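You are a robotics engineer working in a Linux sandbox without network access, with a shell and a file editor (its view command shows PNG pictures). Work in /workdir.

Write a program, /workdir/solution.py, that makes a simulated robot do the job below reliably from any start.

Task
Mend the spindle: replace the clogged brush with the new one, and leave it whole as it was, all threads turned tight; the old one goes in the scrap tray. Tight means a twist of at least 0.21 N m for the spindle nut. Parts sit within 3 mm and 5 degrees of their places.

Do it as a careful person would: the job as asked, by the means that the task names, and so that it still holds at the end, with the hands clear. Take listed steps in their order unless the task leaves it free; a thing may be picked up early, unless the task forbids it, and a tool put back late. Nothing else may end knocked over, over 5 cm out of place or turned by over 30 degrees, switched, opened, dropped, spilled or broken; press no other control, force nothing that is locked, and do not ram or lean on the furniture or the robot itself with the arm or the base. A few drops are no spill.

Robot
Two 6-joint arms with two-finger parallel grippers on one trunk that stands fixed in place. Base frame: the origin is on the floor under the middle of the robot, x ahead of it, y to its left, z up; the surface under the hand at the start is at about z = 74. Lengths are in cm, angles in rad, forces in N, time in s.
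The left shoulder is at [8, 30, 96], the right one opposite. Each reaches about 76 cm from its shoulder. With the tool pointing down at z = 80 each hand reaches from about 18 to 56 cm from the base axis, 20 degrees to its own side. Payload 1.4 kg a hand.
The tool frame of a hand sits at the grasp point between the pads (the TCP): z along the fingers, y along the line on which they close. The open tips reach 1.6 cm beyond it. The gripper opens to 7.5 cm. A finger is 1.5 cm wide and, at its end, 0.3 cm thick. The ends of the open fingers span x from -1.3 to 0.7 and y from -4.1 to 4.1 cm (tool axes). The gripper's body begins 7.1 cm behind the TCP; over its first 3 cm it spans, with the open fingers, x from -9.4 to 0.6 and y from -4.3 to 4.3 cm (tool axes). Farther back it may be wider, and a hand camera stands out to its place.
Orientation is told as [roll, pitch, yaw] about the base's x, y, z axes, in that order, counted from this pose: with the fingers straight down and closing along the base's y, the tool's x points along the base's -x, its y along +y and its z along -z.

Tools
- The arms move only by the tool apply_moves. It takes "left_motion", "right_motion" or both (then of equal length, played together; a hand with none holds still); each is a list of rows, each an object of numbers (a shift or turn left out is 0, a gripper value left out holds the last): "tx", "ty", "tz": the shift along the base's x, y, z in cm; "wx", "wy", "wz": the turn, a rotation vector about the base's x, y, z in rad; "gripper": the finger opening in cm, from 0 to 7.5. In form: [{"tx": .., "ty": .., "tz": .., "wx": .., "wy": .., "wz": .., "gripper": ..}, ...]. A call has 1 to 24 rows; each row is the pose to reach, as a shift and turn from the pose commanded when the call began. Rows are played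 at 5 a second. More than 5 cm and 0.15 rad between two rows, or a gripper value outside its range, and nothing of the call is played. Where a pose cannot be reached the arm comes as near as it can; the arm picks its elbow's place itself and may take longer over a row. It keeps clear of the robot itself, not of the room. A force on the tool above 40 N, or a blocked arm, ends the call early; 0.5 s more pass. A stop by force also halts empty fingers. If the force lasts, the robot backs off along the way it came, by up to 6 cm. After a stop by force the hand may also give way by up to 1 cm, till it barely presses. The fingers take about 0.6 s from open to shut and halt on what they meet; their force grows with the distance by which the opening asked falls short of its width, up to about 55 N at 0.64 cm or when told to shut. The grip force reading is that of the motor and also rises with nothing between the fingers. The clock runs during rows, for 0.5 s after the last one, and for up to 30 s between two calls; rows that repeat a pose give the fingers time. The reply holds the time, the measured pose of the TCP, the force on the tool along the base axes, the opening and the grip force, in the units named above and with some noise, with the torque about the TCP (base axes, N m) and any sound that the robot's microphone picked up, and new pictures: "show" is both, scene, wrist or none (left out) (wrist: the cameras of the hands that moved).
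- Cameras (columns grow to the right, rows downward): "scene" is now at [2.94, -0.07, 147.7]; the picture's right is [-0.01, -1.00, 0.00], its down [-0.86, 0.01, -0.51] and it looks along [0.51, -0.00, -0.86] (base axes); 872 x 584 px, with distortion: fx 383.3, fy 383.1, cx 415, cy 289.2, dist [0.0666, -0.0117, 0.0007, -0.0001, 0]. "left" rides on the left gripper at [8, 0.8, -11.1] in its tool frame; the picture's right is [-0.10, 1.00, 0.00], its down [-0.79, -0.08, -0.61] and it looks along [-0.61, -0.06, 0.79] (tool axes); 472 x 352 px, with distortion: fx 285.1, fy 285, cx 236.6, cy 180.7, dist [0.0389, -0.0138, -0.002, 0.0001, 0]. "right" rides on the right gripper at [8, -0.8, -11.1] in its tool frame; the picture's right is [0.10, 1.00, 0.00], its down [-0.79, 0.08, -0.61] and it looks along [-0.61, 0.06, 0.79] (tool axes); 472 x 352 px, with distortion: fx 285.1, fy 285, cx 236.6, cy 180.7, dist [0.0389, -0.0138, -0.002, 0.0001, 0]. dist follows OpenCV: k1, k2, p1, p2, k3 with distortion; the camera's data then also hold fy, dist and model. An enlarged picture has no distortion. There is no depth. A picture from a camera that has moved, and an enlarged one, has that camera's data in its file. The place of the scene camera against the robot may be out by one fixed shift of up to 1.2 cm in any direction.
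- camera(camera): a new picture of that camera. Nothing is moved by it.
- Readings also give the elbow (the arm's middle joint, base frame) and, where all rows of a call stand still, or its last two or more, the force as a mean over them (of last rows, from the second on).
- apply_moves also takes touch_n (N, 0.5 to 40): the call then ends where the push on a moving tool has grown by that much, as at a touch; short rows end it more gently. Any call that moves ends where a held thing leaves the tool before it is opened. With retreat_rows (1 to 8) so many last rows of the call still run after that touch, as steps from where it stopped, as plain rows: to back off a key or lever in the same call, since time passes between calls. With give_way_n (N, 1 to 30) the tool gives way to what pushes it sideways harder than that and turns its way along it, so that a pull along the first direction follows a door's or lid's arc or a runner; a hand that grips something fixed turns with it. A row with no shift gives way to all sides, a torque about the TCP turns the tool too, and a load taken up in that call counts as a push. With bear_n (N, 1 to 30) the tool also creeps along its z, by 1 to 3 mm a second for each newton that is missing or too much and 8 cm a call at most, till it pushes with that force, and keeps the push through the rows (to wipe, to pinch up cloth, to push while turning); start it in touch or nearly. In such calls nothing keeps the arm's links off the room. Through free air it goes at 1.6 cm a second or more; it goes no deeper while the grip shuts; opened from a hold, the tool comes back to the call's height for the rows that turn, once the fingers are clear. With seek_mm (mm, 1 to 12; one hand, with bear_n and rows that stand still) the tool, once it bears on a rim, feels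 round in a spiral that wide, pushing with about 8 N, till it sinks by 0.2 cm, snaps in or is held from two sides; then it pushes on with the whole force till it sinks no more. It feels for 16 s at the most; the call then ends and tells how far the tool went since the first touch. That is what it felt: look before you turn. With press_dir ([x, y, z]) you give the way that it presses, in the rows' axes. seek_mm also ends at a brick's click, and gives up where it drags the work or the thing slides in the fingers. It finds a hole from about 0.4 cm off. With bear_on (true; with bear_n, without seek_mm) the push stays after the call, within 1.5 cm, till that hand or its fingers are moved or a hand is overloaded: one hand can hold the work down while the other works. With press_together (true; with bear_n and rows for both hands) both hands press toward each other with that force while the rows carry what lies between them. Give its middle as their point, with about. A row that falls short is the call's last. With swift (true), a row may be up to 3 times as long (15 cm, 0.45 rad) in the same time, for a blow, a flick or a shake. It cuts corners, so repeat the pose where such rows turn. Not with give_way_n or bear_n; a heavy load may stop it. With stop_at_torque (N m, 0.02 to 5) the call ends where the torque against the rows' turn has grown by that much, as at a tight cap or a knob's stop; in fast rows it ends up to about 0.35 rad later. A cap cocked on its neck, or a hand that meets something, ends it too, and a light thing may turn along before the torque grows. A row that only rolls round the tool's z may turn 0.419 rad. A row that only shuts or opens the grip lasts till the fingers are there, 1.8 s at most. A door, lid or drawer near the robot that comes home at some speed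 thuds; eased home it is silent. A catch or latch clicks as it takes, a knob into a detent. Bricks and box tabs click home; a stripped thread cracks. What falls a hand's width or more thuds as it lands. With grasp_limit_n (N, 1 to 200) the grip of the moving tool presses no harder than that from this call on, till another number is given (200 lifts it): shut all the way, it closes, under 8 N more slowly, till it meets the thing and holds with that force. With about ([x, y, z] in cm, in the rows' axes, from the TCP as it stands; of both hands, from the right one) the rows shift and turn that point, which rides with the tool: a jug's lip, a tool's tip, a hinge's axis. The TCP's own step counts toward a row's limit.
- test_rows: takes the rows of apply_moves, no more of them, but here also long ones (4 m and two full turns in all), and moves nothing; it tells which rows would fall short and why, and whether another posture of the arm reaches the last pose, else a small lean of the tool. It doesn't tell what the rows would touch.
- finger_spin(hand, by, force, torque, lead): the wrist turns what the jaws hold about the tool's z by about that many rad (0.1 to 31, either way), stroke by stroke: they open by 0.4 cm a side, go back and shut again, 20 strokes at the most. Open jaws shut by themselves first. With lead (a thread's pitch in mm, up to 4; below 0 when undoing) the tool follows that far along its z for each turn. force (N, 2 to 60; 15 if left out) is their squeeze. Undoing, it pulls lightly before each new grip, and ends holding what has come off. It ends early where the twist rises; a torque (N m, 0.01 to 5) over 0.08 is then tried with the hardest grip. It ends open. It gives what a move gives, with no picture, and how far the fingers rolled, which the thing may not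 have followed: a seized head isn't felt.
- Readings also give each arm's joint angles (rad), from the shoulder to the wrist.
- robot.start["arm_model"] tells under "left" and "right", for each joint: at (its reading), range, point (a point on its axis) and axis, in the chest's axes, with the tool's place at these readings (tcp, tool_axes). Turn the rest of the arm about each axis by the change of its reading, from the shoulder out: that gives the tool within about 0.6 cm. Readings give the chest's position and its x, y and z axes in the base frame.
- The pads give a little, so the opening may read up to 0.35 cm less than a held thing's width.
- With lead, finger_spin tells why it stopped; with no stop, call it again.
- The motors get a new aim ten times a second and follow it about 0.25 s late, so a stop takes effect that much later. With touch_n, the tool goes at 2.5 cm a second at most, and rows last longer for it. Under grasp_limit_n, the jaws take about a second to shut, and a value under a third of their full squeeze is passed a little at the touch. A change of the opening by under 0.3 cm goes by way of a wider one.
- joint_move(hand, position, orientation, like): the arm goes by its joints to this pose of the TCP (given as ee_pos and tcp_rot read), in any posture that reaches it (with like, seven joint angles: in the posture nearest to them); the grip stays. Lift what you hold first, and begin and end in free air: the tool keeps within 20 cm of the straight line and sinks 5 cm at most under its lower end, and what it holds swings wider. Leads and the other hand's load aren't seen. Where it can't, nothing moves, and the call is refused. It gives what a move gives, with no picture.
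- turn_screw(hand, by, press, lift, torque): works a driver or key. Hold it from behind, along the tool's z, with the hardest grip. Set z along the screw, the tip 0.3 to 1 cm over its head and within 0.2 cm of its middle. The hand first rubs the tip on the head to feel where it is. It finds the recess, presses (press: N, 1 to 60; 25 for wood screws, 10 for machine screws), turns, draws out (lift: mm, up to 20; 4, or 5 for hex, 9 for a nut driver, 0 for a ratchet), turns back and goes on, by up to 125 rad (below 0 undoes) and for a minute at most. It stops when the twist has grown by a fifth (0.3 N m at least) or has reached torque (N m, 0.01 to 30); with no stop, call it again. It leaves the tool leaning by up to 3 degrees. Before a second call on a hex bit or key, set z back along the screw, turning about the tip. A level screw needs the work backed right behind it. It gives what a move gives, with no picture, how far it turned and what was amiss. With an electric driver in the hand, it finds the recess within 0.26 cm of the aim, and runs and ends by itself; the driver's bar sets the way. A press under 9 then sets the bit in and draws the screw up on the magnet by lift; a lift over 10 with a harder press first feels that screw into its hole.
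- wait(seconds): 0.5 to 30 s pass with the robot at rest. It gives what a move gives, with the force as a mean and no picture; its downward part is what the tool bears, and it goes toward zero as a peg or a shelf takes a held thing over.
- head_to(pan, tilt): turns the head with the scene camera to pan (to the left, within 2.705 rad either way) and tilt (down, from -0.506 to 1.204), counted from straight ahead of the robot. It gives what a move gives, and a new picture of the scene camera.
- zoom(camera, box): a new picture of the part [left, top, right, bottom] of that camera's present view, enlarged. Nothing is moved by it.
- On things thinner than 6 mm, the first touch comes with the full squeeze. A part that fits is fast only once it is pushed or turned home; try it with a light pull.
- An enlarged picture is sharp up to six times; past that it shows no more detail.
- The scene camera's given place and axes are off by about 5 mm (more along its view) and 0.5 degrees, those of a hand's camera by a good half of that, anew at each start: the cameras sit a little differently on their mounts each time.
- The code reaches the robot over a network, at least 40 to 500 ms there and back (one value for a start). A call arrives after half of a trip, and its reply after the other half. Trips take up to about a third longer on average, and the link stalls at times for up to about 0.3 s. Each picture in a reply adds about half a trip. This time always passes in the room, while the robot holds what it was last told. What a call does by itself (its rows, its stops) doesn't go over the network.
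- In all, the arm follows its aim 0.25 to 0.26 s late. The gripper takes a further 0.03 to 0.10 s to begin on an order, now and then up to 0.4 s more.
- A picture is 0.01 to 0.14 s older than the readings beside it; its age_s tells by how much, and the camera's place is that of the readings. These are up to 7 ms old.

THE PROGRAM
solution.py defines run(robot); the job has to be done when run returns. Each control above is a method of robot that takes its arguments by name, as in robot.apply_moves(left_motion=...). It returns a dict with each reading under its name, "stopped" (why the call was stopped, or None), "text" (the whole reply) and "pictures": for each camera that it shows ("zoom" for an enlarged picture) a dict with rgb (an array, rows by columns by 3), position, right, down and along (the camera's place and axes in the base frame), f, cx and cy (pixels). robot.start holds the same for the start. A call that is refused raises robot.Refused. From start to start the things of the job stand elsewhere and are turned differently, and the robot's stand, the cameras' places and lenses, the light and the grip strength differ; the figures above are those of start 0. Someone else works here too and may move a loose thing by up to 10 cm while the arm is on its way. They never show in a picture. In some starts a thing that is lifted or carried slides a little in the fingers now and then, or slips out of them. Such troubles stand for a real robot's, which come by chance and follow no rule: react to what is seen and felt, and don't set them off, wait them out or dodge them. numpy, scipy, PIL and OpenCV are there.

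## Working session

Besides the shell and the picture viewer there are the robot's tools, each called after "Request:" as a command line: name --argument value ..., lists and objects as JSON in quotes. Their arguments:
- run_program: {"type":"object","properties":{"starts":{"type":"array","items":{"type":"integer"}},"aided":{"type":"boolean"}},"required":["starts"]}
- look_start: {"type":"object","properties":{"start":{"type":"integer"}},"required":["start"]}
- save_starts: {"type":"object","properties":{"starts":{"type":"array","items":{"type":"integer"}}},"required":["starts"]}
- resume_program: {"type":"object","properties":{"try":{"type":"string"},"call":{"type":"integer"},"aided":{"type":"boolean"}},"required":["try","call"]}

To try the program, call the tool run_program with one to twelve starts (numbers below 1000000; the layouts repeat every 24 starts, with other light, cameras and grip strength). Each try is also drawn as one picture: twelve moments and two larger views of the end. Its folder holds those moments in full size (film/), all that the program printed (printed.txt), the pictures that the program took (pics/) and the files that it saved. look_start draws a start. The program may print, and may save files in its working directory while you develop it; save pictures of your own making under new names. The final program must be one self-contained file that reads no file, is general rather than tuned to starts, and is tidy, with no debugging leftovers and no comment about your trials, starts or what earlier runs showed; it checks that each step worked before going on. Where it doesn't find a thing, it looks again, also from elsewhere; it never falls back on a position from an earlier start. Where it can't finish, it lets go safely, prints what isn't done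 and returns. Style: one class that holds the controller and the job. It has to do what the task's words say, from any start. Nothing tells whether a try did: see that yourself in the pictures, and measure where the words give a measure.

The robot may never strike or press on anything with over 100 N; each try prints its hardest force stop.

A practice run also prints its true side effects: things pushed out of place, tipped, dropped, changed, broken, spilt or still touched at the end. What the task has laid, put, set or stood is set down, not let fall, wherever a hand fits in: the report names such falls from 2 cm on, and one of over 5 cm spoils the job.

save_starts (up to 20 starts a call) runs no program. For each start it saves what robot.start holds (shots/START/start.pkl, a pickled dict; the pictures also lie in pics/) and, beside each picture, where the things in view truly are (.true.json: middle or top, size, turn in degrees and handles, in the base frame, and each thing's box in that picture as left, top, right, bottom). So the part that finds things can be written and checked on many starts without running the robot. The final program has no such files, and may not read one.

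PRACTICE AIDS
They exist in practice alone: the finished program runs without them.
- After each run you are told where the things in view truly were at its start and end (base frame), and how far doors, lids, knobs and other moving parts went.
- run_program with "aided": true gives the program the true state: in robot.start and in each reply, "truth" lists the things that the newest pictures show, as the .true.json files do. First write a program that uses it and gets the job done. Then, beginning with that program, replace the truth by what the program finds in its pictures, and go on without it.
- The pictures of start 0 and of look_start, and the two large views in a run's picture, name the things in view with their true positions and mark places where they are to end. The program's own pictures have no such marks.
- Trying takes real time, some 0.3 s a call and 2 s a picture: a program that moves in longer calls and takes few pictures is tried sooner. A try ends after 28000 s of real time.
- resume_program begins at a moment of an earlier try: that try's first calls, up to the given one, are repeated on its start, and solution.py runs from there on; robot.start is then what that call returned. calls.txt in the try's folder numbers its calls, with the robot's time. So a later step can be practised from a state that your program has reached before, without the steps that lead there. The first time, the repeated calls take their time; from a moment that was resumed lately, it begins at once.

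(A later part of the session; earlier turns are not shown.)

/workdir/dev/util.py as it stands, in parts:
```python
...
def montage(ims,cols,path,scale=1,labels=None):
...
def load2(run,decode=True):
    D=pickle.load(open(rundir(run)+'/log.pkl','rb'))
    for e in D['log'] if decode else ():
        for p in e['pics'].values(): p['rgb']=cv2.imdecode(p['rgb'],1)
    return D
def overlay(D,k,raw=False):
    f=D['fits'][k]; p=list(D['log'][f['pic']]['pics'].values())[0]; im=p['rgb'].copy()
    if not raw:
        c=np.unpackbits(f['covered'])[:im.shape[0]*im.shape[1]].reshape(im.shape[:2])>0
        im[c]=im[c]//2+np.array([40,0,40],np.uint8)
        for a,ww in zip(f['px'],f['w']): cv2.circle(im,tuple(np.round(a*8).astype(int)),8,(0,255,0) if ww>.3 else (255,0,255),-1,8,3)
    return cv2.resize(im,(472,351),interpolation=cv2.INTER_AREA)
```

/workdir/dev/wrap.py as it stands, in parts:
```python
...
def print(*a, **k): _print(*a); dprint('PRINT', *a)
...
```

Request:
run_program --starts '[14,15,21,22,23,24,25,26,27,28,29,30]' --aided true

```text
start 14: the program ran to its end; ended at 473 s after 260 calls; force stops 0; side effects: none; picture: runs/018_start14/film.png
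truly, at the start (base frame, cm): new brush middle [36.5, -15.5, 76.0], turned 15.0 degrees; clamp flange middle [39.3, 4.0, 87.7], turned -90.0 degrees; spindle nut middle [39.3, 4.0, 89.1], turned -90.0 degrees; clogged brush middle [39.3, 4.0, 85.2], turned -90.0 degrees; scrap top [25.8, 16.5, 74.4], turned -109.0 degrees; scrap tray middle [25.8, 16.5, 75.6], turned -109.0 degrees; brass thumb nut middle [40.1, 56.5, 74.8], turned -90.0 degrees; leaflet middle [59.2, 7.2, 87.3], turned -84.0 degrees; gripper finger middle [25.8, 68.9, 78.0], turned -90.0 degrees
truly, at the end (base frame, cm): new brush middle [39.3, 4.0, 85.2], turned 34.0 degrees; clamp flange middle [39.3, 4.0, 87.7], turned -87.0 degrees; spindle nut middle [39.3, 4.0, 89.1], turned -67.0 degrees; clogged brush middle [26.3, 16.2, 76.4], turned -106.0 degrees; scrap top [25.8, 16.5, 74.4], turned -109.0 degrees; finger pad middle [25.8, 58.4, 75.5], turned -90.0 degrees; brass thumb nut middle [33.5, 56.5, 74.8], turned -90.0 degrees; brass thumb nut middle [40.1, 56.5, 74.8], turned -90.0 degrees; scrap tray middle [25.8, 16.5, 75.6], turned -109.0 degrees; gripper finger middle [25.8, 68.9, 78.0], turned -90.0 degrees
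DEV drop spindle nut 1 [-1.   7.2 11.5]
Setback: the hand was stopped on its way (dropped for practice).
The nut took a twist of 0.41 N m.
The spindle is whole with its new brush, and the clogged one is in the scrap tray.
DEV real 603 s cpu 22 s calls 260

start 15: the program ran to its end; ended at 557 s after 282 calls; force stops 0; side effects: none; picture: runs/018_start15/film.png
truly, at the start (base frame, cm): new brush middle [33.3, -13.7, 76.0], turned 104.0 degrees; clamp flange middle [44.3, -1.0, 87.7], turned -90.0 degrees; spindle nut middle [44.3, -1.0, 89.1], turned -90.0 degrees; clogged brush middle [44.3, -1.0, 85.2], turned -90.0 degrees; scrap top [35.2, 13.5, 74.4], turned -83.0 degrees; scrap tray middle [35.2, 13.5, 75.6], turned -83.0 degrees; brass thumb nut middle [38.5, 51.5, 74.8], turned -90.0 degrees; brass thumb nut middle [45.1, 51.5, 74.8], turned -90.0 degrees; finger pad middle [30.8, 53.4, 75.5], turned -90.0 degrees; leaflet middle [62.5, -12.2, 87.3], turned -91.0 degrees
truly, at the end (base frame, cm): new brush middle [44.3, -1.0, 85.2], turned 111.0 degrees; clamp flange middle [44.3, -1.0, 87.7], turned -48.0 degrees; spindle nut middle [44.3, -1.0, 89.1], turned -2.0 degrees; clogged brush middle [35.2, 13.9, 76.4], turned -82.0 degrees; scrap top [35.2, 13.5, 74.4], turned -83.0 degrees; finger pad middle [30.8, 53.4, 75.5], turned -90.0 degrees; brass thumb nut middle [38.5, 51.5, 74.8], turned -90.0 degrees; brass thumb nut middle [45.1, 51.5, 74.8], turned -90.0 degrees; gripper finger middle [30.8, 63.9, 78.0], turned -90.0 degrees; scrap tray middle [35.2, 13.5, 75.6], turned -83.0 degrees; gripper finger middle [30.8, 82.1, 78.0], turned 90.0 degrees
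DEV drop spindle nut 2 [-1.6 -7.4 11. ]
Setback: the hand was stopped on its way (dropped for practice).
The nut took a twist of 0.42 N m.
The spindle is whole with its new brush, and the clogged one is in the scrap tray.
DEV real 697 s cpu 40 s calls 282

start 21: the program ran to its end; ended at 570 s after 294 calls; force stops 0; side effects: none; picture: runs/018_start21/film.png
truly, at the start (base frame, cm): new brush middle [35.7, -12.3, 76.0], turned -146.0 degrees; clamp flange middle [44.3, 4.0, 87.7], turned -90.0 degrees; spindle nut middle [44.3, 4.0, 89.1], turned -90.0 degrees; clogged brush middle [44.3, 4.0, 85.2], turned -90.0 degrees; scrap top [42.2, 21.7, 74.4], turned -59.0 degrees; scrap tray middle [42.2, 21.7, 75.6], turned -59.0 degrees; brass thumb nut middle [38.5, 56.5, 74.8], turned -90.0 degrees; brass thumb nut middle [45.1, 56.5, 74.8], turned -90.0 degrees; leaflet middle [66.9, -5.9, 87.3], turned -97.0 degrees; gripper finger middle [30.8, 68.9, 78.0], turned -90.0 degrees
truly, at the end (base frame, cm): new brush middle [44.3, 4.0, 85.2], turned -125.0 degrees; clamp flange middle [44.3, 4.0, 87.7], turned -82.0 degrees; spindle nut middle [44.3, 4.0, 89.1], turned 5.0 degrees; clogged brush middle [42.7, 21.7, 76.4], turned -68.0 degrees; scrap top [42.2, 21.7, 74.4], turned -59.0 degrees; finger pad middle [30.8, 58.4, 75.5], turned -90.0 degrees; brass thumb nut middle [38.5, 56.5, 74.8], turned -90.0 degrees; scrap tray middle [42.2, 21.7, 75.6], turned -59.0 degrees; brass thumb nut middle [45.1, 56.5, 74.8], turned -90.0 degrees; gripper finger middle [30.8, 68.9, 78.0], turned -90.0 degrees
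DEV drop spindle nut 1 [ -0.4 -10.5   7.3]
Setback: the hand was stopped on its way (dropped for practice).
The nut took a twist of 0.50 N m.
The spindle is whole with its new brush, and the clogged one is in the scrap tray.
DEV real 686 s cpu 24 s calls 294

start 22: the program ran to its end; ended at 629 s after 308 calls; force stops 0; side effects: bh nut on the floor; picture: runs/018_start22/film.png
truly, at the start (base frame, cm): new brush middle [33.8, -22.7, 76.0], turned -167.0 degrees; clamp flange middle [44.3, -6.0, 87.7], turned -90.0 degrees; spindle nut middle [44.3, -6.0, 89.1], turned -90.0 degrees; clogged brush middle [44.3, -6.0, 85.2], turned -90.0 degrees; scrap top [38.2, 11.6, 74.4], turned -97.0 degrees; brass thumb nut middle [38.5, 46.5, 74.8], turned -90.0 degrees; brass thumb nut middle [45.1, 46.5, 74.8], turned -90.0 degrees; scrap tray middle [38.2, 11.6, 75.6], turned -97.0 degrees; finger pad middle [30.8, 48.4, 75.5], turned -90.0 degrees; leaflet middle [67.2, -17.3, 87.3], turned -82.0 degrees; gripper finger middle [30.8, 58.9, 78.0], turned -90.0 degrees
truly, at the end (base frame, cm): new brush middle [44.3, -6.0, 85.2], turned -152.0 degrees; clamp flange middle [44.3, -6.0, 87.7], turned -96.0 degrees; clogged brush middle [38.3, 11.9, 76.4], turned -90.0 degrees; scrap top [38.2, 11.6, 74.4], turned -97.0 degrees; finger pad middle [30.8, 48.4, 75.5], turned -90.0 degrees; brass thumb nut middle [38.5, 46.5, 74.8], turned -90.0 degrees; gripper finger middle [30.8, 58.9, 78.0], turned -90.0 degrees; brass thumb nut middle [45.1, 46.5, 74.8], turned -90.0 degrees; scrap tray middle [38.2, 11.6, 75.6], turned -97.0 degrees; gripper finger middle [30.8, 77.1, 78.0], turned 90.0 degrees
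DEV drop spindle nut 1 [-0.4 -2.2 16.7]
Setback: the hand was stopped on its way (dropped for practice).
Setback: no hand can get at the spindle nut.
Setback: no hand can get at the spindle nut.
Setback: the spindle nut is not where it was.
Setback: the spindle nut is not where it was.
Setback: no hand can get at the spindle nut.
Setback: the spindle nut is not where it was.
Setback: the spindle nut is not where it was.
Not done: the spindle nut is not seen at its place (spindle); the nut is not known to be tight.
DEV real 856 s cpu 170 s calls 308

start 23: the program ran to its end; ended at 522 s after 280 calls; force stops 0; side effects: none; picture: runs/018_start23/film.png
truly, at the start (base frame, cm): new brush middle [41.7, -22.4, 76.0], turned 39.0 degrees; clamp flange middle [44.3, -6.0, 87.7], turned -90.0 degrees; spindle nut middle [44.3, -6.0, 89.1], turned -90.0 degrees; clogged brush middle [44.3, -6.0, 85.2], turned -90.0 degrees; scrap top [29.3, 0.7, 74.4], turned -125.0 degrees; brass thumb nut middle [38.5, 46.5, 74.8], turned -90.0 degrees; brass thumb nut middle [45.1, 46.5, 74.8], turned -90.0 degrees; finger pad middle [30.8, 48.4, 75.5], turned -90.0 degrees; leaflet middle [65.4, -12.4, 87.3], turned -97.0 degrees; scrap tray middle [29.3, 0.7, 75.6], turned -125.0 degrees
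truly, at the end (base frame, cm): new brush middle [44.3, -6.0, 85.2], turned -28.0 degrees; clamp flange middle [44.3, -6.0, 87.7], turned -91.0 degrees; spindle nut middle [44.3, -6.0, 89.1], turned -40.0 degrees; clogged brush middle [29.7, 0.2, 76.4], turned -81.0 degrees; scrap top [29.3, 0.7, 74.4], turned -125.0 degrees; finger pad middle [30.8, 48.4, 75.5], turned -90.0 degrees; brass thumb nut middle [38.5, 46.5, 74.8], turned -90.0 degrees; gripper finger middle [30.8, 58.9, 78.0], turned -90.0 degrees; brass thumb nut middle [45.1, 46.5, 74.8], turned -90.0 degrees; gripper finger middle [30.8, 77.1, 78.0], turned 90.0 degrees
DEV drop new brush 1 [-2.6 -7.2 10.4]
Setback: the hand was stopped on its way (dropped for practice).
The nut took a twist of 0.41 N m.
The spindle is whole with its new brush, and the clogged one is in the scrap tray.
DEV real 647 s cpu 28 s calls 280

start 24: the program ran to its end; ended at 393 s after 182 calls; force stops 0; side effects: none; picture: runs/018_start24/film.png
truly, at the start (base frame, cm): new brush middle [44.6, -22.9, 76.0], turned 61.0 degrees; clamp flange middle [44.3, -6.0, 87.7], turned -90.0 degrees; spindle nut middle [44.3, -6.0, 89.1], turned -90.0 degrees; clogged brush middle [44.3, -6.0, 85.2], turned -90.0 degrees; scrap top [42.8, 16.6, 74.4], turned -110.0 degrees; scrap tray middle [42.8, 16.6, 75.6], turned -110.0 degrees; brass thumb nut middle [38.5, 46.5, 74.8], turned -90.0 degrees; brass thumb nut middle [45.1, 46.5, 74.8], turned -90.0 degrees; finger pad middle [30.8, 48.4, 75.5], turned -90.0 degrees; leaflet middle [66.6, -0.6, 87.3], turned -93.0 degrees
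truly, at the end (base frame, cm): new brush middle [44.3, -6.0, 85.2], turned 82.0 degrees; clamp flange middle [44.3, -6.0, 87.7], turned -100.0 degrees; spindle nut middle [50.9, -2.4, 75.4], turned -60.0 degrees; clogged brush middle [42.9, 16.6, 76.4], turned -67.0 degrees; scrap top [42.8, 16.6, 74.4], turned -110.0 degrees; finger pad middle [30.8, 48.4, 75.5], turned -90.0 degrees; brass thumb nut middle [38.5, 46.5, 74.8], turned -90.0 degrees; gripper finger middle [30.8, 58.9, 78.0], turned -90.0 degrees; brass thumb nut middle [45.1, 46.5, 74.8], turned -90.0 degrees; scrap tray middle [42.8, 16.6, 75.6], turned -110.0 degrees; gripper finger middle [30.8, 77.1, 78.0], turned 90.0 degrees
DEV drop spindle nut 1 [ 1.4 -1.8 17.5]
Setback: the hand was stopped on its way (dropped for practice).
Setback: no hand can get at the spindle nut.
Setback: no hand can get at the spindle nut.
Setback: no hand can get at the spindle nut.
Setback: no hand can get at the spindle nut.
Not done: the spindle nut is not seen at its place (spindle); the nut is not known to be tight.
DEV real 514 s cpu 32 s calls 182

start 25: the program ran to its end; ended at 628 s after 289 calls; force stops 0; side effects: none; picture: runs/018_start25/film.png
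truly, at the start (base frame, cm): new brush middle [33.4, -19.4, 76.0], turned -136.0 degrees; clamp flange middle [44.3, -1.0, 87.7], turned -90.0 degrees; spindle nut middle [44.3, -1.0, 89.1], turned -90.0 degrees; clogged brush middle [44.3, -1.0, 85.2], turned -90.0 degrees; scrap top [30.1, 15.2, 74.4], turned -117.0 degrees; scrap tray middle [30.1, 15.2, 75.6], turned -117.0 degrees; brass thumb nut middle [38.5, 51.5, 74.8], turned -90.0 degrees; brass thumb nut middle [45.1, 51.5, 74.8], turned -90.0 degrees; finger pad middle [30.8, 53.4, 75.5], turned -90.0 degrees; leaflet middle [65.3, 4.3, 87.3], turned -88.0 degrees
truly, at the end (base frame, cm): new brush middle [44.3, -1.0, 85.2], turned -128.0 degrees; clamp flange middle [44.3, -1.0, 87.7], turned -102.0 degrees; spindle nut middle [44.3, -1.0, 89.1], turned -99.0 degrees; clogged brush middle [30.8, 15.2, 76.4], turned -81.0 degrees; scrap top [30.1, 15.2, 74.4], turned -117.0 degrees; finger pad middle [30.8, 53.4, 75.5], turned -90.0 degrees; brass thumb nut middle [38.5, 51.5, 74.8], turned -90.0 degrees; brass thumb nut middle [45.1, 51.5, 74.8], turned -90.0 degrees; gripper finger middle [30.8, 63.9, 78.0], turned -90.0 degrees; scrap tray middle [30.1, 15.2, 75.6], turned -117.0 degrees
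DEV drop clamp flange 1 [-1.1 -8.9  9.6]
Setback: the hand was stopped on its way (dropped for practice).
Setback: the new brush is not where it was.
The nut took a twist of 0.41 N m.
The spindle is whole with its new brush, and the clogged one is in the scrap tray.
DEV real 732 s cpu 30 s calls 289

start 26: the program ran to its end; ended at 512 s after 281 calls; force stops 0; side effects: none; picture: runs/018_start26/film.png
truly, at the start (base frame, cm): new brush middle [29.0, -0.9, 76.0], turned -81.0 degrees; clamp flange middle [49.3, 9.0, 87.7], turned -90.0 degrees; spindle nut middle [49.3, 9.0, 89.1], turned -90.0 degrees; clogged brush middle [49.3, 9.0, 85.2], turned -90.0 degrees; scrap top [47.3, 24.8, 74.4], turned -81.0 degrees; scrap tray middle [47.3, 24.8, 75.6], turned -81.0 degrees; brass thumb nut middle [43.5, 61.5, 74.8], turned -90.0 degrees; brass thumb nut middle [50.1, 61.5, 74.8], turned -90.0 degrees; leaflet middle [71.1, 13.1, 87.3], turned -83.0 degrees
truly, at the end (base frame, cm): new brush middle [49.3, 9.0, 85.2], turned -54.0 degrees; clamp flange middle [49.3, 9.0, 87.7], turned -125.0 degrees; spindle nut middle [49.3, 9.0, 89.1], turned -91.0 degrees; clogged brush middle [47.6, 25.0, 76.4], turned -84.0 degrees; scrap top [47.3, 24.8, 74.4], turned -81.0 degrees; finger pad middle [35.8, 63.4, 75.5], turned -90.0 degrees; scrap tray middle [47.3, 24.8, 75.6], turned -81.0 degrees; brass thumb nut middle [50.1, 61.5, 74.8], turned -90.0 degrees; gripper finger middle [35.8, 73.9, 78.0], turned -90.0 degrees
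DEV drop spindle nut 1 [ -0.2 -10.3   7.9]
Setback: the hand was stopped on its way (dropped for practice).
Setback: the clamp flange is not where it was.
The nut took a twist of 0.45 N m.
The spindle is whole with its new brush, and the clogged one is in the scrap tray.
DEV real 666 s cpu 29 s calls 281

start 27: the program ran to its end; ended at 955 s after 403 calls; force stops 0; side effects: none; picture: runs/018_start27/film.png
truly, at the start (base frame, cm): new brush middle [47.4, -21.3, 76.0], turned 13.0 degrees; clamp flange middle [39.3, -11.0, 87.7], turned -90.0 degrees; spindle nut middle [39.3, -11.0, 89.1], turned -90.0 degrees; clogged brush middle [39.3, -11.0, 85.2], turned -90.0 degrees; scrap top [33.9, 11.5, 74.4], turned -117.0 degrees; brass thumb nut middle [40.1, 41.5, 74.8], turned -90.0 degrees; brass thumb nut middle [33.5, 41.5, 74.8], turned -90.0 degrees; finger pad middle [25.8, 43.4, 75.5], turned -90.0 degrees; scrap tray middle [33.9, 11.5, 75.6], turned -117.0 degrees; leaflet middle [65.0, -23.4, 87.3], turned -90.0 degrees; gripper finger middle [25.8, 53.9, 78.0], turned -90.0 degrees; leaflet middle [67.2, 63.0, 87.3], turned -90.0 degrees; gripper finger middle [25.8, 72.1, 78.0], turned 90.0 degrees
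truly, at the end (base frame, cm): new brush middle [39.3, -11.0, 85.2], turned 41.0 degrees; clamp flange middle [39.3, -11.0, 87.7], turned -84.0 degrees; spindle nut middle [39.3, -11.0, 89.1], turned -10.0 degrees; clogged brush middle [33.9, 11.2, 76.4], turned -74.0 degrees; scrap top [33.9, 11.5, 74.4], turned -117.0 degrees; finger pad middle [25.8, 43.4, 75.5], turned -90.0 degrees; brass thumb nut middle [33.5, 41.5, 74.8], turned -90.0 degrees; gripper finger middle [25.8, 53.9, 78.0], turned -90.0 degrees; brass thumb nut middle [40.1, 41.5, 74.8], turned -90.0 degrees; gripper finger middle [25.8, 72.1, 78.0], turned 90.0 degrees; scrap tray middle [33.9, 11.5, 75.6], turned -117.0 degrees; leaflet middle [65.0, -23.4, 87.3], turned -90.0 degrees
DEV drop spindle nut 1 [-1.9 -3.1 15.1]
Setback: the hand was stopped on its way (dropped for practice).
Setback: the clamp flange is not where it was.
Setback: the parts do not stay where they are put.
Setback: the parts do not stay where they are put.
The nut took a twist of 0.44 N m.
The spindle is whole with its new brush, and the clogged one is in the scrap tray.
DEV real 1125 s cpu 174 s calls 403

start 28: the program ran to its end; ended at 614 s after 344 calls; force stops 0; side effects: bh worn was dropped, not set down; picture: runs/018_start28/film.png
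truly, at the start (base frame, cm): new brush middle [31.2, -15.0, 76.0], turned -98.0 degrees; clamp flange middle [44.3, -6.0, 87.7], turned -90.0 degrees; spindle nut middle [44.3, -6.0, 89.1], turned -90.0 degrees; clogged brush middle [44.3, -6.0, 85.2], turned -90.0 degrees; scrap top [35.0, 13.3, 74.4], turned -58.0 degrees; brass thumb nut middle [38.5, 46.5, 74.8], turned -90.0 degrees; scrap tray middle [35.0, 13.3, 75.6], turned -58.0 degrees; brass thumb nut middle [45.1, 46.5, 74.8], turned -90.0 degrees; finger pad middle [30.8, 48.4, 75.5], turned -90.0 degrees; gripper finger middle [30.8, 58.9, 78.0], turned -90.0 degrees; leaflet middle [65.5, -2.0, 87.3], turned -100.0 degrees
truly, at the end (base frame, cm): new brush middle [31.2, -15.0, 76.0], turned -98.0 degrees; clamp flange middle [48.3, 6.0, 74.5], turned -92.0 degrees; spindle nut middle [46.3, -19.6, 74.8], turned -41.0 degrees; scrap top [35.0, 13.3, 74.4], turned -58.0 degrees; finger pad middle [30.8, 48.4, 75.5], turned -90.0 degrees; brass thumb nut middle [38.5, 46.5, 74.8], turned -90.0 degrees; gripper finger middle [30.8, 58.9, 78.0], turned -90.0 degrees; brass thumb nut middle [45.1, 46.5, 74.8], turned -90.0 degrees; scrap tray middle [35.0, 13.3, 75.6], turned -58.0 degrees; gripper finger middle [30.8, 77.1, 78.0], turned 90.0 degrees
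DEV drop clogged brush 1 [-9.5 10.   8.4]
Setback: the hand was stopped on its way (dropped for practice).
Setback: the clogged brush is not where it was.
Setback: the clogged brush is not where it was.
Setback: the clogged brush is not where it was.
Setback: the clogged brush is not where it was.
Not done: the new brush is not seen at its place (spindle); the clogged brush is not seen at its place (tray); the clamp flange is not seen at its place (spindle); the spindle nut is not seen at its place (spindle); the nut is not known to be tight.
DEV real 876 s cpu 110 s calls 344

start 29: the program ran to its end; ended at 592 s after 303 calls; force stops 0; side effects: none; picture: runs/018_start29/film.png
truly, at the start (base frame, cm): new brush middle [41.3, -11.2, 76.0], turned -173.0 degrees; clamp flange middle [44.3, -1.0, 87.7], turned -90.0 degrees; spindle nut middle [44.3, -1.0, 89.1], turned -90.0 degrees; clogged brush middle [44.3, -1.0, 85.2], turned -90.0 degrees; scrap top [37.9, 14.2, 74.4], turned -88.0 degrees; scrap tray middle [37.9, 14.2, 75.6], turned -88.0 degrees; brass thumb nut middle [38.5, 51.5, 74.8], turned -90.0 degrees; brass thumb nut middle [45.1, 51.5, 74.8], turned -90.0 degrees; leaflet middle [65.3, -1.5, 87.3], turned -108.0 degrees; gripper finger middle [30.8, 63.9, 78.0], turned -90.0 degrees
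truly, at the end (base frame, cm): new brush middle [44.3, -1.0, 85.2], turned 145.0 degrees; clamp flange middle [44.3, -1.0, 87.7], turned -44.0 degrees; spindle nut middle [44.3, -1.0, 89.1], turned -36.0 degrees; clogged brush middle [38.5, 14.1, 76.4], turned -54.0 degrees; scrap top [37.9, 14.2, 74.4], turned -88.0 degrees; finger pad middle [30.8, 53.4, 75.5], turned -90.0 degrees; brass thumb nut middle [38.5, 51.5, 74.8], turned -90.0 degrees; brass thumb nut middle [45.1, 51.5, 74.8], turned -90.0 degrees; gripper finger middle [30.8, 63.9, 78.0], turned -90.0 degrees; scrap tray middle [37.9, 14.2, 75.6], turned -88.0 degrees; gripper finger middle [30.8, 82.1, 78.0], turned 90.0 degrees
DEV drop new brush 1 [-4.6 -2.7 14.8]
Setback: the hand was stopped on its way (dropped for practice).
Setback: the clamp flange did not come up (stopped in row 9 (left hand): the held thing left the tool; the commanded pose is now the measured one).
Setback: the clamp flange has left the fingers.
The nut took a twist of 0.41 N m.
The spindle is whole with its new brush, and the clogged one is in the scrap tray.
DEV real 729 s cpu 30 s calls 303

start 30: the program ran to its end; ended at 567 s after 266 calls; force stops 0; side effects: none; picture: runs/018_start30/film.png
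truly, at the start (base frame, cm): new brush middle [39.4, -11.8, 76.0], turned -140.0 degrees; clamp flange middle [39.3, 4.0, 87.7], turned -90.0 degrees; spindle nut middle [39.3, 4.0, 89.1], turned -90.0 degrees; clogged brush middle [39.3, 4.0, 85.2], turned -90.0 degrees; scrap top [38.3, 20.2, 74.4], turned -71.0 degrees; scrap tray middle [38.3, 20.2, 75.6], turned -71.0 degrees; brass thumb nut middle [40.1, 56.5, 74.8], turned -90.0 degrees; leaflet middle [62.9, 6.0, 87.3], turned -104.0 degrees; gripper finger middle [25.8, 68.9, 78.0], turned -90.0 degrees
truly, at the end (base frame, cm): new brush middle [39.3, 4.0, 85.2], turned -119.0 degrees; clamp flange middle [39.3, 4.0, 87.7], turned -89.0 degrees; clogged brush middle [38.9, 20.3, 76.4], turned -68.0 degrees; scrap top [38.4, 20.2, 74.4], turned -71.0 degrees; finger pad middle [25.8, 58.4, 75.5], turned -90.0 degrees; brass thumb nut middle [33.5, 56.5, 74.8], turned -90.0 degrees; brass thumb nut middle [40.1, 56.5, 74.8], turned -90.0 degrees; scrap tray middle [38.4, 20.2, 75.6], turned -71.0 degrees; gripper finger middle [25.8, 68.9, 78.0], turned -90.0 degrees
DEV drop spindle nut 2 [-1.9 -0.5 16.3]
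Setback: the hand was stopped on its way (dropped for practice).
Setback: no hand can get at the spindle nut.
Setback: the spindle nut is not where it was.
Setback: the spindle nut is not where it was.
Setback: the spindle nut is not where it was.
Setback: the spindle nut is not where it was.
Not done: the spindle nut is not seen at its place (spindle); the nut is not known to be tight.
DEV real 731 s cpu 93 s calls 266
```

```bash
cd /workdir && for s in 22 28 30; do echo == $s; awk '/DEV drop/{p=1} p' runs/018_start$s/dev.txt | grep "see_loose\|see_on_shaft\|PRINT\| move \| search " | grep -v "new brush True\|flange True" | sed 's/array(//; s/rise 0.00//; s/  */ /g' | cut -c1-150 | uniq -f1 | head -30; done
```

```text
== 22
PRINT DEV drop spindle nut 1 [-0.4 -2.2 16.7]
PRINT Setback: the hand was stopped on its way (dropped for practice).
 #91 see_loose spindle nut False lost ([-329.3, -44.4, 0.8], 0)
#91 t=177.5 search ['spindle nut']
 fit30 #93 see_on_shaft sup 0.14 n 90 d [ 0. -0.01 -0.9 ] deg [0.11 0.33 0. ] sd [0.02 0.02 0.03] [0.54 0.52 0.7 ]
 fit31 #93 see_on_shaft sup 0.10 n 90 d [ 0. -0.01 -0.87] deg [ 0.19 0.15 -0. ] sd [0.02 0.02 0.03] [0.57 0.57 0.7 ]
 #93 see_on_shaft spindle nut False lost ([-329.3, -44.4, 0.8], 0)
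 fit33 #95 see_on_shaft sup 0.14 n 91 d [ 0.01 -0. -0.9 ] deg [-0.41 0.43 0. ] sd [0.02 0.02 0.03] [0.48 0.56 0.7 ]
 fit34 #95 see_on_shaft sup 0.11 n 90 d [-0.02 0. -0.9 ] deg [-0.14 -0.61 0. ] sd [0.02 0.02 0.03] [0.58 0.57 0.7 ]
 #95 see_on_shaft spindle nut False lost ([-329.3, -44.4, 0.8], 0)
 #98 see_loose spindle nut False lost ([-329.3, -44.4, 0.8], 0)
 #103 see_loose spindle nut True table ([55.94, 1.13, 75.89]), 'tip 92') ([-329.3, -44.4, 0.8], 0)
#103 t=205.9 move ['clamp flange', False]
 fit108 #105 see_on_shaft sup 0.81 n 127 d [-0. 0. -0.06] deg [-0.63 0.11 0. ] sd [0.01 0.01 0.02] [0.34 0.3 0.7 ]
#118 t=235.0 move ['clogged brush', True]
 fit113 #121 see_on_shaft sup 0.69 n 70 d [ 0.01 -0. -0.05] deg [-0.35 0.53 -0. ] sd [0.02 0.02 0.03] [0.27 0.28 0.7 ]
 #121 see_on_shaft clogged brush True spindle rise -0.05 ([44.3, -6.0, 85.2], 0)
 #136 see_loose clogged brush True tray ([38.04, 11.86, 76.75]), 'tip 0') ([38.3, 11.9, 76.4], 0)
#136 t=263.9 move ['new brush', True]
 fit132 #156 see_on_shaft sup 0.73 n 70 d [-0. -0. -0.08] deg [-0.07 -0.26 0. ] sd [0.02 0.02 0.04] [0.27 0.28 0.7 ]
#156 t=298.2 move ['clamp flange', True]
 fit139 #177 see_on_shaft sup 0.83 n 127 d [-0.02 0.01 -0.08] deg [-0.52 0.04 0. ] sd [0.01 0.01 0.02] [0.33 0.3 0.7 ]
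#177 t=328.6 move ['spindle nut', True]
PRINT Setback: no hand can get at the spindle nut.
 #181 see_loose clogged brush True tray ([38.01, 11.63, 76.35]), 'tip 0') ([38.3, 11.9, 76.4], 0)
 #182 see_loose spindle nut True table ([56.51, 0.87, 75.38]), 'tip 88') ([-329.3, -44.4, 0.8], 0)
#182 t=333.1 move ['spindle nut', True]
PRINT Setback: no hand can get at the spindle nut.
 #185 see_loose clogged brush True tray ([38.01, 11.63, 76.36]), 'tip 0') ([38.3, 11.9, 76.4], 0)
 #186 see_loose spindle nut False lost ([-329.3, -44.4, 0.8], 0)
== 28
PRINT DEV drop clogged brush 1 [-9.5 10. 8.4]
PRINT Setback: the hand was stopped on its way (dropped for practice).
 #122 see_loose clogged brush False lost ([9.9, -16.6, 7.3], 90)
 #124 see_loose spindle nut True table ([ 46.13, -19.87, 74.84]), 'tip 0') ([46.3, -19.6, 74.8], 0)
#124 t=232.6 search ['clogged brush']
 fit35 #126 see_on_shaft sup 0.23 n 70 d [ 0.01 -0.01 0.55] deg [ 0.98 1.63 -0.01] sd [0.02 0.02 0.04] [0.43 0.51 0.7 ]
 fit36 #126 see_on_shaft sup 0.21 n 70 d [0. 0.01 0.84] deg [-0.61 0.57 0. ] sd [0.02 0.02 0.04] [0.37 0.46 0.7 ]
 fit37 #126 see_on_shaft sup 0.17 n 70 d [-0.02 0.02 -0.65] deg [-2.01 -1.22 0.02] sd [0.02 0.02 0.05] [0.43 0.54 0.7 ]
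 fit38 #126 see_on_shaft sup 0.20 n 70 d [-0. 0.01 -0.63] deg [-0.61 0.21 0. ] sd [0.02 0.02 0.04] [0.37 0.47 0.7 ]
 fit39 #126 see_on_shaft sup 0.15 n 70 d [-0.02 0.03 0.91] deg [-2.36 -1.62 0.02] sd [0.02 0.02 0.04] [0.37 0.43 0.7 ]
 fit40 #126 see_on_shaft sup 0.26 n 70 d [ 0.04 -0.06 0.57] deg [ 4.62 2.97 -0.04] sd [0.02 0.02 0.03] [0.37 0.44 0.7 ]
 fit41 #126 see_on_shaft sup 0.23 n 70 d [ 0.03 -0.04 -0.43] deg [ 3.24 2.54 -0. ] sd [0.02 0.02 0.03] [0.39 0.4 0.7 ]
 fit42 #126 see_on_shaft sup 0.23 n 70 d [ 0.03 -0.04 -1.09] deg [ 3.21 2.56 -0.01] sd [0.02 0.02 0.03] [0.38 0.4 0.7 ]
 fit43 #126 see_on_shaft sup 0.13 n 70 d [-0.01 0.01 0.32] deg [-1.15 -0.62 0.01] sd [0.02 0.02 0.05] [0.43 0.55 0.7 ]
 #126 see_on_shaft clogged brush False lost ([9.9, -16.6, 7.3], 90)
 fit45 #128 see_on_shaft sup 0.13 n 70 d [ 0.04 -0.01 0.77] deg [ 0.59 3.21 -0.01] sd [0.02 0.02 0.04] [0.45 0.34 0.7 ]
 fit46 #128 see_on_shaft sup 0.16 n 70 d [ 0.03 -0.01 -0.04] deg [ 0.94 2.34 -0.02] sd [0.02 0.02 0.04] [0.5 0.37 0.7 ]
 fit47 #128 see_on_shaft sup 0.15 n 70 d [ 0.03 -0.01 -0.71] deg [ 1.37 2.16 -0.02] sd [0.02 0.02 0.04] [0.49 0.37 0.7 ]
 fit48 #128 see_on_shaft sup 0.13 n 70 d [ 0.03 -0.01 -1.44] deg [ 0.84 3.26 -0.03] sd [0.02 0.02 0.04] [0.44 0.34 0.7 ]
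 fit49 #128 see_on_shaft sup 0.10 n 70 d [0. 0. 0.62] deg [-0.31 0.19 0. ] sd [0.02 0.02 0.06] [0.61 0.54 0.7 ]
 fit50 #128 see_on_shaft sup 0.10 n 70 d [-0. 0. -0.12] deg [-0.1 -0.04 0. ] sd [0.02 0.02 0.06] [0.6 0.53 0.7 ]
 fit51 #128 see_on_shaft sup 0.09 n 70 d [ 0. -0. -0.83] deg [ 0.16 0.14 -0. ] sd [0.02 0.02 0.06] [0.63 0.54 0.7 ]
 fit52 #128 see_on_shaft sup 0.09 n 70 d [0. 0. 1.2] deg [-0.11 0.07 0. ] sd [0.02 0.02 0.03] [0.64 0.61 0.7 ]
 fit53 #128 see_on_shaft sup 0.09 n 70 d [0. 0. 0.45] deg [-0.04 0.1 -0. ] sd [0.02 0.02 0.03] [0.63 0.6 0.7 ]
 #128 see_on_shaft clogged brush False lost ([9.9, -16.6, 7.3], 90)
 #131 see_loose clogged brush False lost ([9.9, -16.6, 7.3], 90)
 #176 see_loose clogged brush True table ([ 32.15, -45.27, 76.72]), 'tip 90') ([9.9, -16.6, 7.3], 90)
#176 t=325.0 move ['clogged brush', True]
 #178 see_loose clogged brush False lost ([9.9, -16.6, 7.3], 90)
PRINT Setback: the clogged brush is not where it was.
== 30
PRINT DEV drop spindle nut 2 [-1.9 -0.5 16.3]
PRINT Setback: the hand was stopped on its way (dropped for practice).
 #183 see_loose clogged brush True tray ([38.53, 20.51, 76.32]), 'tip 0') ([38.9, 20.3, 76.4], 0)
 #184 see_loose spindle nut False lost ([17.0, -1.4, 74.8], 180)
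#184 t=371.7 search ['spindle nut']
 fit100 #186 see_on_shaft sup 0.16 n 90 d [-0.01 -0. -0.91] deg [ 0.18 -0.17 -0. ] sd [0.02 0.02 0.02] [0.55 0.55 0.7 ]
 fit101 #186 see_on_shaft sup 0.14 n 90 d [-0.04 -0.04 0.61] deg [ 1.36 -1.24 -0.01] sd [0.02 0.02 0.03] [0.54 0.49 0.7 ]
 #186 see_on_shaft spindle nut False lost ([17.0, -1.4, 74.8], 180)
 fit103 #188 see_on_shaft sup 0.13 n 90 d [-0. 0.02 -0.92] deg [-0.61 0.5 0. ] sd [0.02 0.02 0.03] [0.58 0.51 0.7 ]
 fit104 #188 see_on_shaft sup 0.21 n 90 d [0. 0.01 0.56] deg [-0.17 0.21 0. ] sd [0.02 0.01 0.03] [0.55 0.57 0.7 ]
 #188 see_on_shaft spindle nut False lost ([17.0, -1.4, 74.8], 180)
 #191 see_loose spindle nut True table ([56.29, 15.27, 75.75]), 'tip 83') ([17.0, -1.4, 74.8], 180)
#191 t=387.4 move ['spindle nut', True]
PRINT Setback: no hand can get at the spindle nut.
 #196 see_loose clogged brush True tray ([38.53, 20.51, 76.31]), 'tip 0') ([38.9, 20.3, 76.4], 0)
 #197 see_loose spindle nut False lost ([17.0, -1.4, 74.8], 180)
#197 t=396.6 search ['spindle nut']
 fit143 #199 see_on_shaft sup 0.15 n 91 d [ 0. 0. -0.91] deg [0.1 0.18 0. ] sd [0.02 0.02 0.02] [0.54 0.53 0.7 ]
 fit144 #199 see_on_shaft sup 0.14 n 90 d [-0.04 -0.05 0.57] deg [ 1.71 -1.44 -0.01] sd [0.02 0.02 0.03] [0.54 0.48 0.7 ]
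 #199 see_on_shaft spindle nut False lost ([17.0, -1.4, 74.8], 180)
 fit146 #201 see_on_shaft sup 0.15 n 90 d [-0. 0.01 -0.94] deg [-0.38 0.49 0. ] sd [0.02 0.02 0.02] [0.59 0.47 0.7 ]
 fit147 #201 see_on_shaft sup 0.21 n 90 d [-0. -0.01 0.58] deg [ 0.09 -0.09 -0. ] sd [0.02 0.01 0.03] [0.54 0.56 0.7 ]
 #201 see_on_shaft spindle nut False lost ([17.0, -1.4, 74.8], 180)
 #204 see_loose spindle nut False lost ([17.0, -1.4, 74.8], 180)
 #216 see_loose spindle nut True table ([ 52.02, -26.25, 74.17]), 'tip 27') ([17.0, -1.4, 74.8], 180)
#216 t=448.4 move ['spindle nut', True]
 #219 see_loose spindle nut False lost ([17.0, -1.4, 74.8], 180)
PRINT Setback: the spindle nut is not where it was.
 #224 see_loose clogged brush True tray ([38.52, 20.51, 76.32]), 'tip 0') ([38.9, 20.3, 76.4], 0)
#224 t=467.0 search ['spindle nut']
```

```bash
cd /workdir && for s in 27; do echo == $s; awk '/DEV drop/{p=1} p' runs/018_start$s/dev.txt | grep "see_loose\|PRINT\| move " | grep "nut\|PRINT" | sed 's/array(//; s/rise 0.00//; s/  */ /g' | cut -c1-150 | awk 'NR<14 || NR%8==0' | head -36; done; for s in 14 15 21 23 24 25 26 29; do echo == $s $(awk '/DEV drop/{p=1; n=$4" "$5} p && /see_loose/ && index($0,n) && /True/ {print; exit}' runs/018_start$s/dev.txt| sed 's/array(//; s/rise 0.00//; s/  */ /g'); done
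```

```text
== 27
PRINT DEV drop spindle nut 1 [-1.9 -3.1 15.1]
PRINT Setback: the hand was stopped on its way (dropped for practice).
 #91 see_loose spindle nut True table ([ 24.27, -36.48, 74.69]), 'tip 180') ([24.2, -36.1, 74.8], 180)
PRINT Setback: the clamp flange is not where it was.
 #153 see_loose spindle nut True table ([ 24.26, -36.47, 74.71]), 'tip 180') ([24.2, -36.1, 74.8], 180)
#171 t=346.7 move ['spindle nut', True]
 #173 see_loose spindle nut True table ([ 23.3 , -36.48, 74.88]), 'tip 6') ([24.2, -36.1, 74.8], 180)
#173 t=352.4 move ['spindle nut', True]
 #175 see_loose spindle nut True table ([ 23.62, -36.46, 74.89]), 'tip 180') ([24.2, -36.1, 74.8], 180)
#175 t=357.6 move ['spindle nut', True]
 #177 see_loose spindle nut True table ([ 23.29, -36.39, 74.84]), 'tip 4') ([24.2, -36.1, 74.8], 180)
#177 t=366.1 move ['spindle nut', True]
 #179 see_loose spindle nut True table ([ 23.63, -36.45, 74.89]), 'tip 180') ([24.2, -36.1, 74.8], 180)
#181 t=379.8 move ['spindle nut', True]
#189 t=409.9 move ['spindle nut', True]
#197 t=435.8 move ['spindle nut', True]
#205 t=462.4 move ['spindle nut', True]
#217 t=490.1 move ['spindle nut', True]
#225 t=519.4 move ['spindle nut', True]
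#233 t=545.7 move ['spindle nut', True]
#241 t=572.6 move ['spindle nut', True]
#249 t=603.1 move ['spindle nut', True]
PRINT Setback: the parts do not stay where they are put.
PRINT The spindle is whole with its new brush, and the clogged one is in the scrap tray.
== 14 #91 see_loose spindle nut True table ([39.36, 25.65, 74.81]), 'tip 0') ([38.4, 24.9, 74.8], 0)
== 15 #180 see_loose spindle nut True table ([ 42.16, -37.98, 74.78]), 'tip 0') ([42.5, -37.0, 74.8], 0)
== 21 #111 see_loose spindle nut True table ([43.8 , -6.27, 74.82]), 'tip 0') ([44.0, -6.6, 74.8], 0)
== 23 #138 see_loose new brush True table ([ 42.48, -25.44, 75.95]), 'tip 0') ([41.7, -25.0, 76.0], 180)
== 24 #91 see_loose spindle nut True table ([50.68, -2.26, 75.36]), 'tip 91') ([50.9, -2.4, 75.4], 90)
== 25 #118 see_loose clamp flange True table ([43.5 , -8.91, 74.43]), 'tip 1') ([43.1, -9.8, 74.5], 0)
== 26 #95 see_loose spindle nut True table ([50.31, -1.51, 74.82]), 'tip 0') ([49.6, -1.1, 74.8], 0)
== 29 #138 see_loose new brush True table ([ 27.07, -13.6 , 76.01]), 'tip 0') ([27.4, -13.0, 76.0], 180)
```

```bash
cd /workdir && awk '/DEV drop/{p=1} p' runs/018_start27/dev.txt | grep "see_loose\|PRINT\|shut_hand\|inspect_grip \[\|set_down" | grep -v "brush\|flange" | sed 's/array(//; s/rise 0.00//; s/  */ /g' | awk -F'#' '{split($2,a," "); if (a[1]>250 && a[1]<315) print}' | cut -c1-190 | tail -22; cat > dev/best.py <<'E'
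# best.py RUN:START calls [raw]: picture of these calls with the best recognise fit
from util import *
D=load2(sys.argv[1]); ims=[]; lab=[]
for n in map(int,sys.argv[2].split(',')):
    K=[k for k,f in enumerate(D['fits']) if f['n']==n]
    k=max(K,key=lambda k:D['fits'][k]['res']['support'])
    ims.append(overlay(D,k,len(sys.argv)>3)); lab.append('%d %.2f'%(n,D['fits'][k]['res']['support']))
    print(n,' '.join('%.2f%s'%(D['fits'][k]['res']['support'],'u' if D['fits'][k]['body'] and D['fits'][k]['body']['face'] and D['fits'][k]['body']['face'][1]==.72 else '') for k in K))
montage(ims,4,'/workdir/view/a.png',labels=lab)
E
python dev/best.py 18:27 91,173,175,177 raw
```

```text
 #255 shut_hand ['spindle nut', 200] -> t 624.4 tip [-16.17 -25.01 0.43] rot [0.003, 0.548, -0.305] F [-1.4, 0.3, 1.2] T [0.0, -0.05, -0.01] w 2.65 55.0
 #257 inspect_grip [] -> False held [-16.18 -25.04 6.12] lean [0.09 0.06] true [24.1, -36.1, 79.3] 180 t 628.1 tip [-16.15 -25.05 5.05] rot [0.003, 0.545, -0.305] F [0.3, -0.6, -1.7] T [-0.0
#259 t=632.8 set_down ['right', '.', -1.6956075178162582, 1.6]
 #259 inspect_grip [] -> False held [ 1.34 -12.71 6.19] lean [56.76 -0.59] true [41.8, -23.8, 79.8] 99 t 632.8 tip [ 2.4 -12.72 6.07] rot [0.007, -0.887, 0.012] F [-0.4, -0.1, -0.2] T [0.04,
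 #264 see_loose spindle nut True table ([ 42.78, -23.92, 75.66]), 'tip 89') ([42.7, -23.5, 75.4], 90)
 #266 see_loose spindle nut True table ([ 42.77, -24.01, 75.64]), 'tip 89') ([42.7, -23.5, 75.4], 90)
 #268 shut_hand ['spindle nut', 200] -> t 655.2 tip [ 3.24 -12.63 1.31] rot [0.002, -0.896, 0.016] F [-1.2, -0.7, 0.1] T [0.01, -0.01, -0.03] w 2.61 55.1
 #271 inspect_grip [] -> True held [ 3.86 -12.79 6. ] lean [-57.25 0.35] true [42.3, -23.6, 79.8] 91 t 659.0 tip [ 2.98 -12.79 5.76] rot [-0.007, -0.876, 0.023] F [-0.3, 0.0, -1.4] T [0.03, 
#273 t=664.9 set_down ['right', '.', 0.3321811018530701, 1.6]
 #274 inspect_grip [] -> True held [ 4.9 11.24 3.97] lean [-8.43 5.95] true [43.8, 0.1, 80.3] 159 t 664.9 tip [ 4.53 11.38 5.85] rot [0.119, 0.366, -0.632] F [-2.3, -1.4, -0.6] T [0.03, -0.0
 #279 see_loose spindle nut True table ([45.16, -2.01, 74.81]), 'tip 180') ([45.0, -1.9, 74.8], 180)
 #285 see_loose spindle nut True table ([45.31, -2.3 , 74.66]), 'tip 180') ([45.0, -1.9, 74.8], 180)
 #287 see_loose spindle nut True table ([45.14, -1.79, 74.69]), 'tip 180') ([45.0, -1.9, 74.8], 180)
 #289 shut_hand ['spindle nut', 200] -> t 701.9 tip [5.72 9.5 0.58] rot [-0.138, -0.478, 1.759] F [-0.7, -1.0, 2.6] T [-0.01, -0.03, 0.02] w 2.7 54.9
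 #291 inspect_grip [] -> False held [5.43 9.4 5.84] lean [-0.53 -0.23] true [44.8, -2.1, 79.1] 179 t 705.8 tip [5.42 9.35 4.94] rot [-0.119, -0.47, 1.752] F [0.6, 0.2, -1.5] T [0.02, 0.02, 0
#295 t=714.5 set_down ['right', '.', 2.0487287186740146, 1.6]
 #295 inspect_grip [] -> False held [ 1.12 -13.14 6.45] lean [-39.03 32.13] true [40.6, -23.6, 80.3] 119 t 714.5 tip [ 0.48 -12.62 6.07] rot [0.087, 0.548, -0.59] F [0.8, -0.3, 0.1] T [-0.01
 #300 see_loose spindle nut True table ([ 43.6 , -24.91, 74.79]), 'tip 1') ([44.1, -24.4, 74.8], 0)
 #302 see_loose spindle nut True table ([ 43.85, -24.9 , 74.77]), 'tip 0') ([44.1, -24.4, 74.8], 0)
 #304 shut_hand ['spindle nut', 200] -> t 735.4 tip [ 4.4 -13.58 0.55] rot [-0.021, -0.325, 0.176] F [-0.2, 0.1, 0.9] T [-0.03, 0.04, 0.01] w 2.66 54.9
 #307 inspect_grip [] -> True held [ 4.09 -13.61 4.67] lean [ 0.76 -0.25] true [43.7, -24.6, 79.6] 1 t 739.2 tip [ 4.1 -13.62 5.34] rot [-0.021, -0.311, 0.18] F [0.0, 0.4, -0.9] T [0.02, 0.0
 #310 inspect_grip [] -> True held [-0.21 -0.13 17.16] lean [0.59 0. ] true [39.1, -11.2, 91.9] 1 t 745.2 tip [-0.16 -0.12 17.79] rot [-0.024, -0.323, 0.554] F [-1.7, -1.4, -0.9] T [0.03, -0
91 0.36 0.69u 0.36 0.69u 0.58 0.70u 0.26 0.37u 0.28 0.43u 0.34 0.09u 0.29 0.37u 0.15 0.20u 0.31 0.11u
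173 0.63 0.63u 0.63 0.64u 0.73 0.63u
175 0.39 0.54u 0.42 0.54u 0.51 0.55u 0.26 0.21u 0.25 0.29u 0.15 0.16u 0.18 0.22u 0.12 0.12u 0.24 0.25u
177 0.57 0.65u 0.66 0.67u 0.75 0.66u
```

View /workdir/view/a.png

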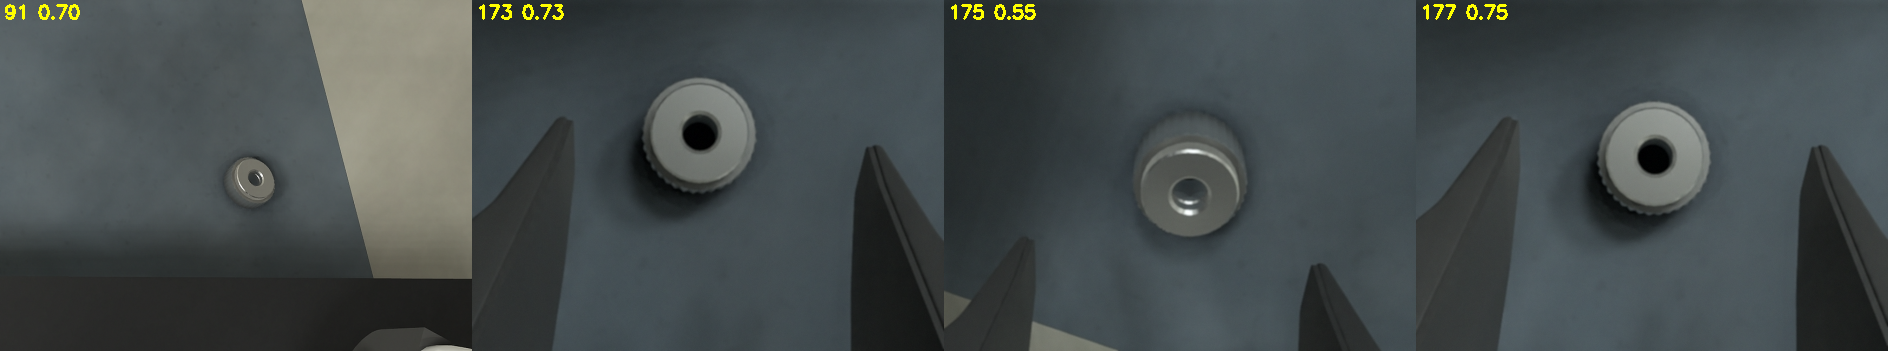

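```bash
cd /workdir && cat > dev/crop.py <<'E'
from util import *
D=load2(sys.argv[1]); ims=[]; lab=[]
for n in map(int,sys.argv[2].split(',')):
    K=[k for k,f in enumerate(D['fits']) if f['n']==n]
    f=D['fits'][max(K,key=lambda k:D['fits'][k]['res']['support'])]
    p=list(D['log'][f['pic']]['pics'].values())[0]; P=f['res']['pose']; c=(P@[0,0,.8,1])[:3]
    l=(c-f['pose'][:3,3])@f['pose'][:3,:3]; u=f['centre']+f['f']*l[:2]/l[2]; s=f['f']/l[2]; k=85/s
    M=np.array([[k,0,170-k*u[0]],[0,k,170-k*u[1]]]); im=cv2.warpAffine(p['rgb'],M,(340,340),flags=cv2.INTER_CUBIC)
    ims.append(np.clip(im*(200/np.percentile(im,99)),0,255).astype(np.uint8)); lab.append('%d %.2f'%(n,f['res']['support']))
montage(ims,5,'/workdir/view/a.png',labels=lab)
E
python dev/crop.py 18:27 173,175,264,266,271,274,279,285,287,302
```

```text
(no output)
```

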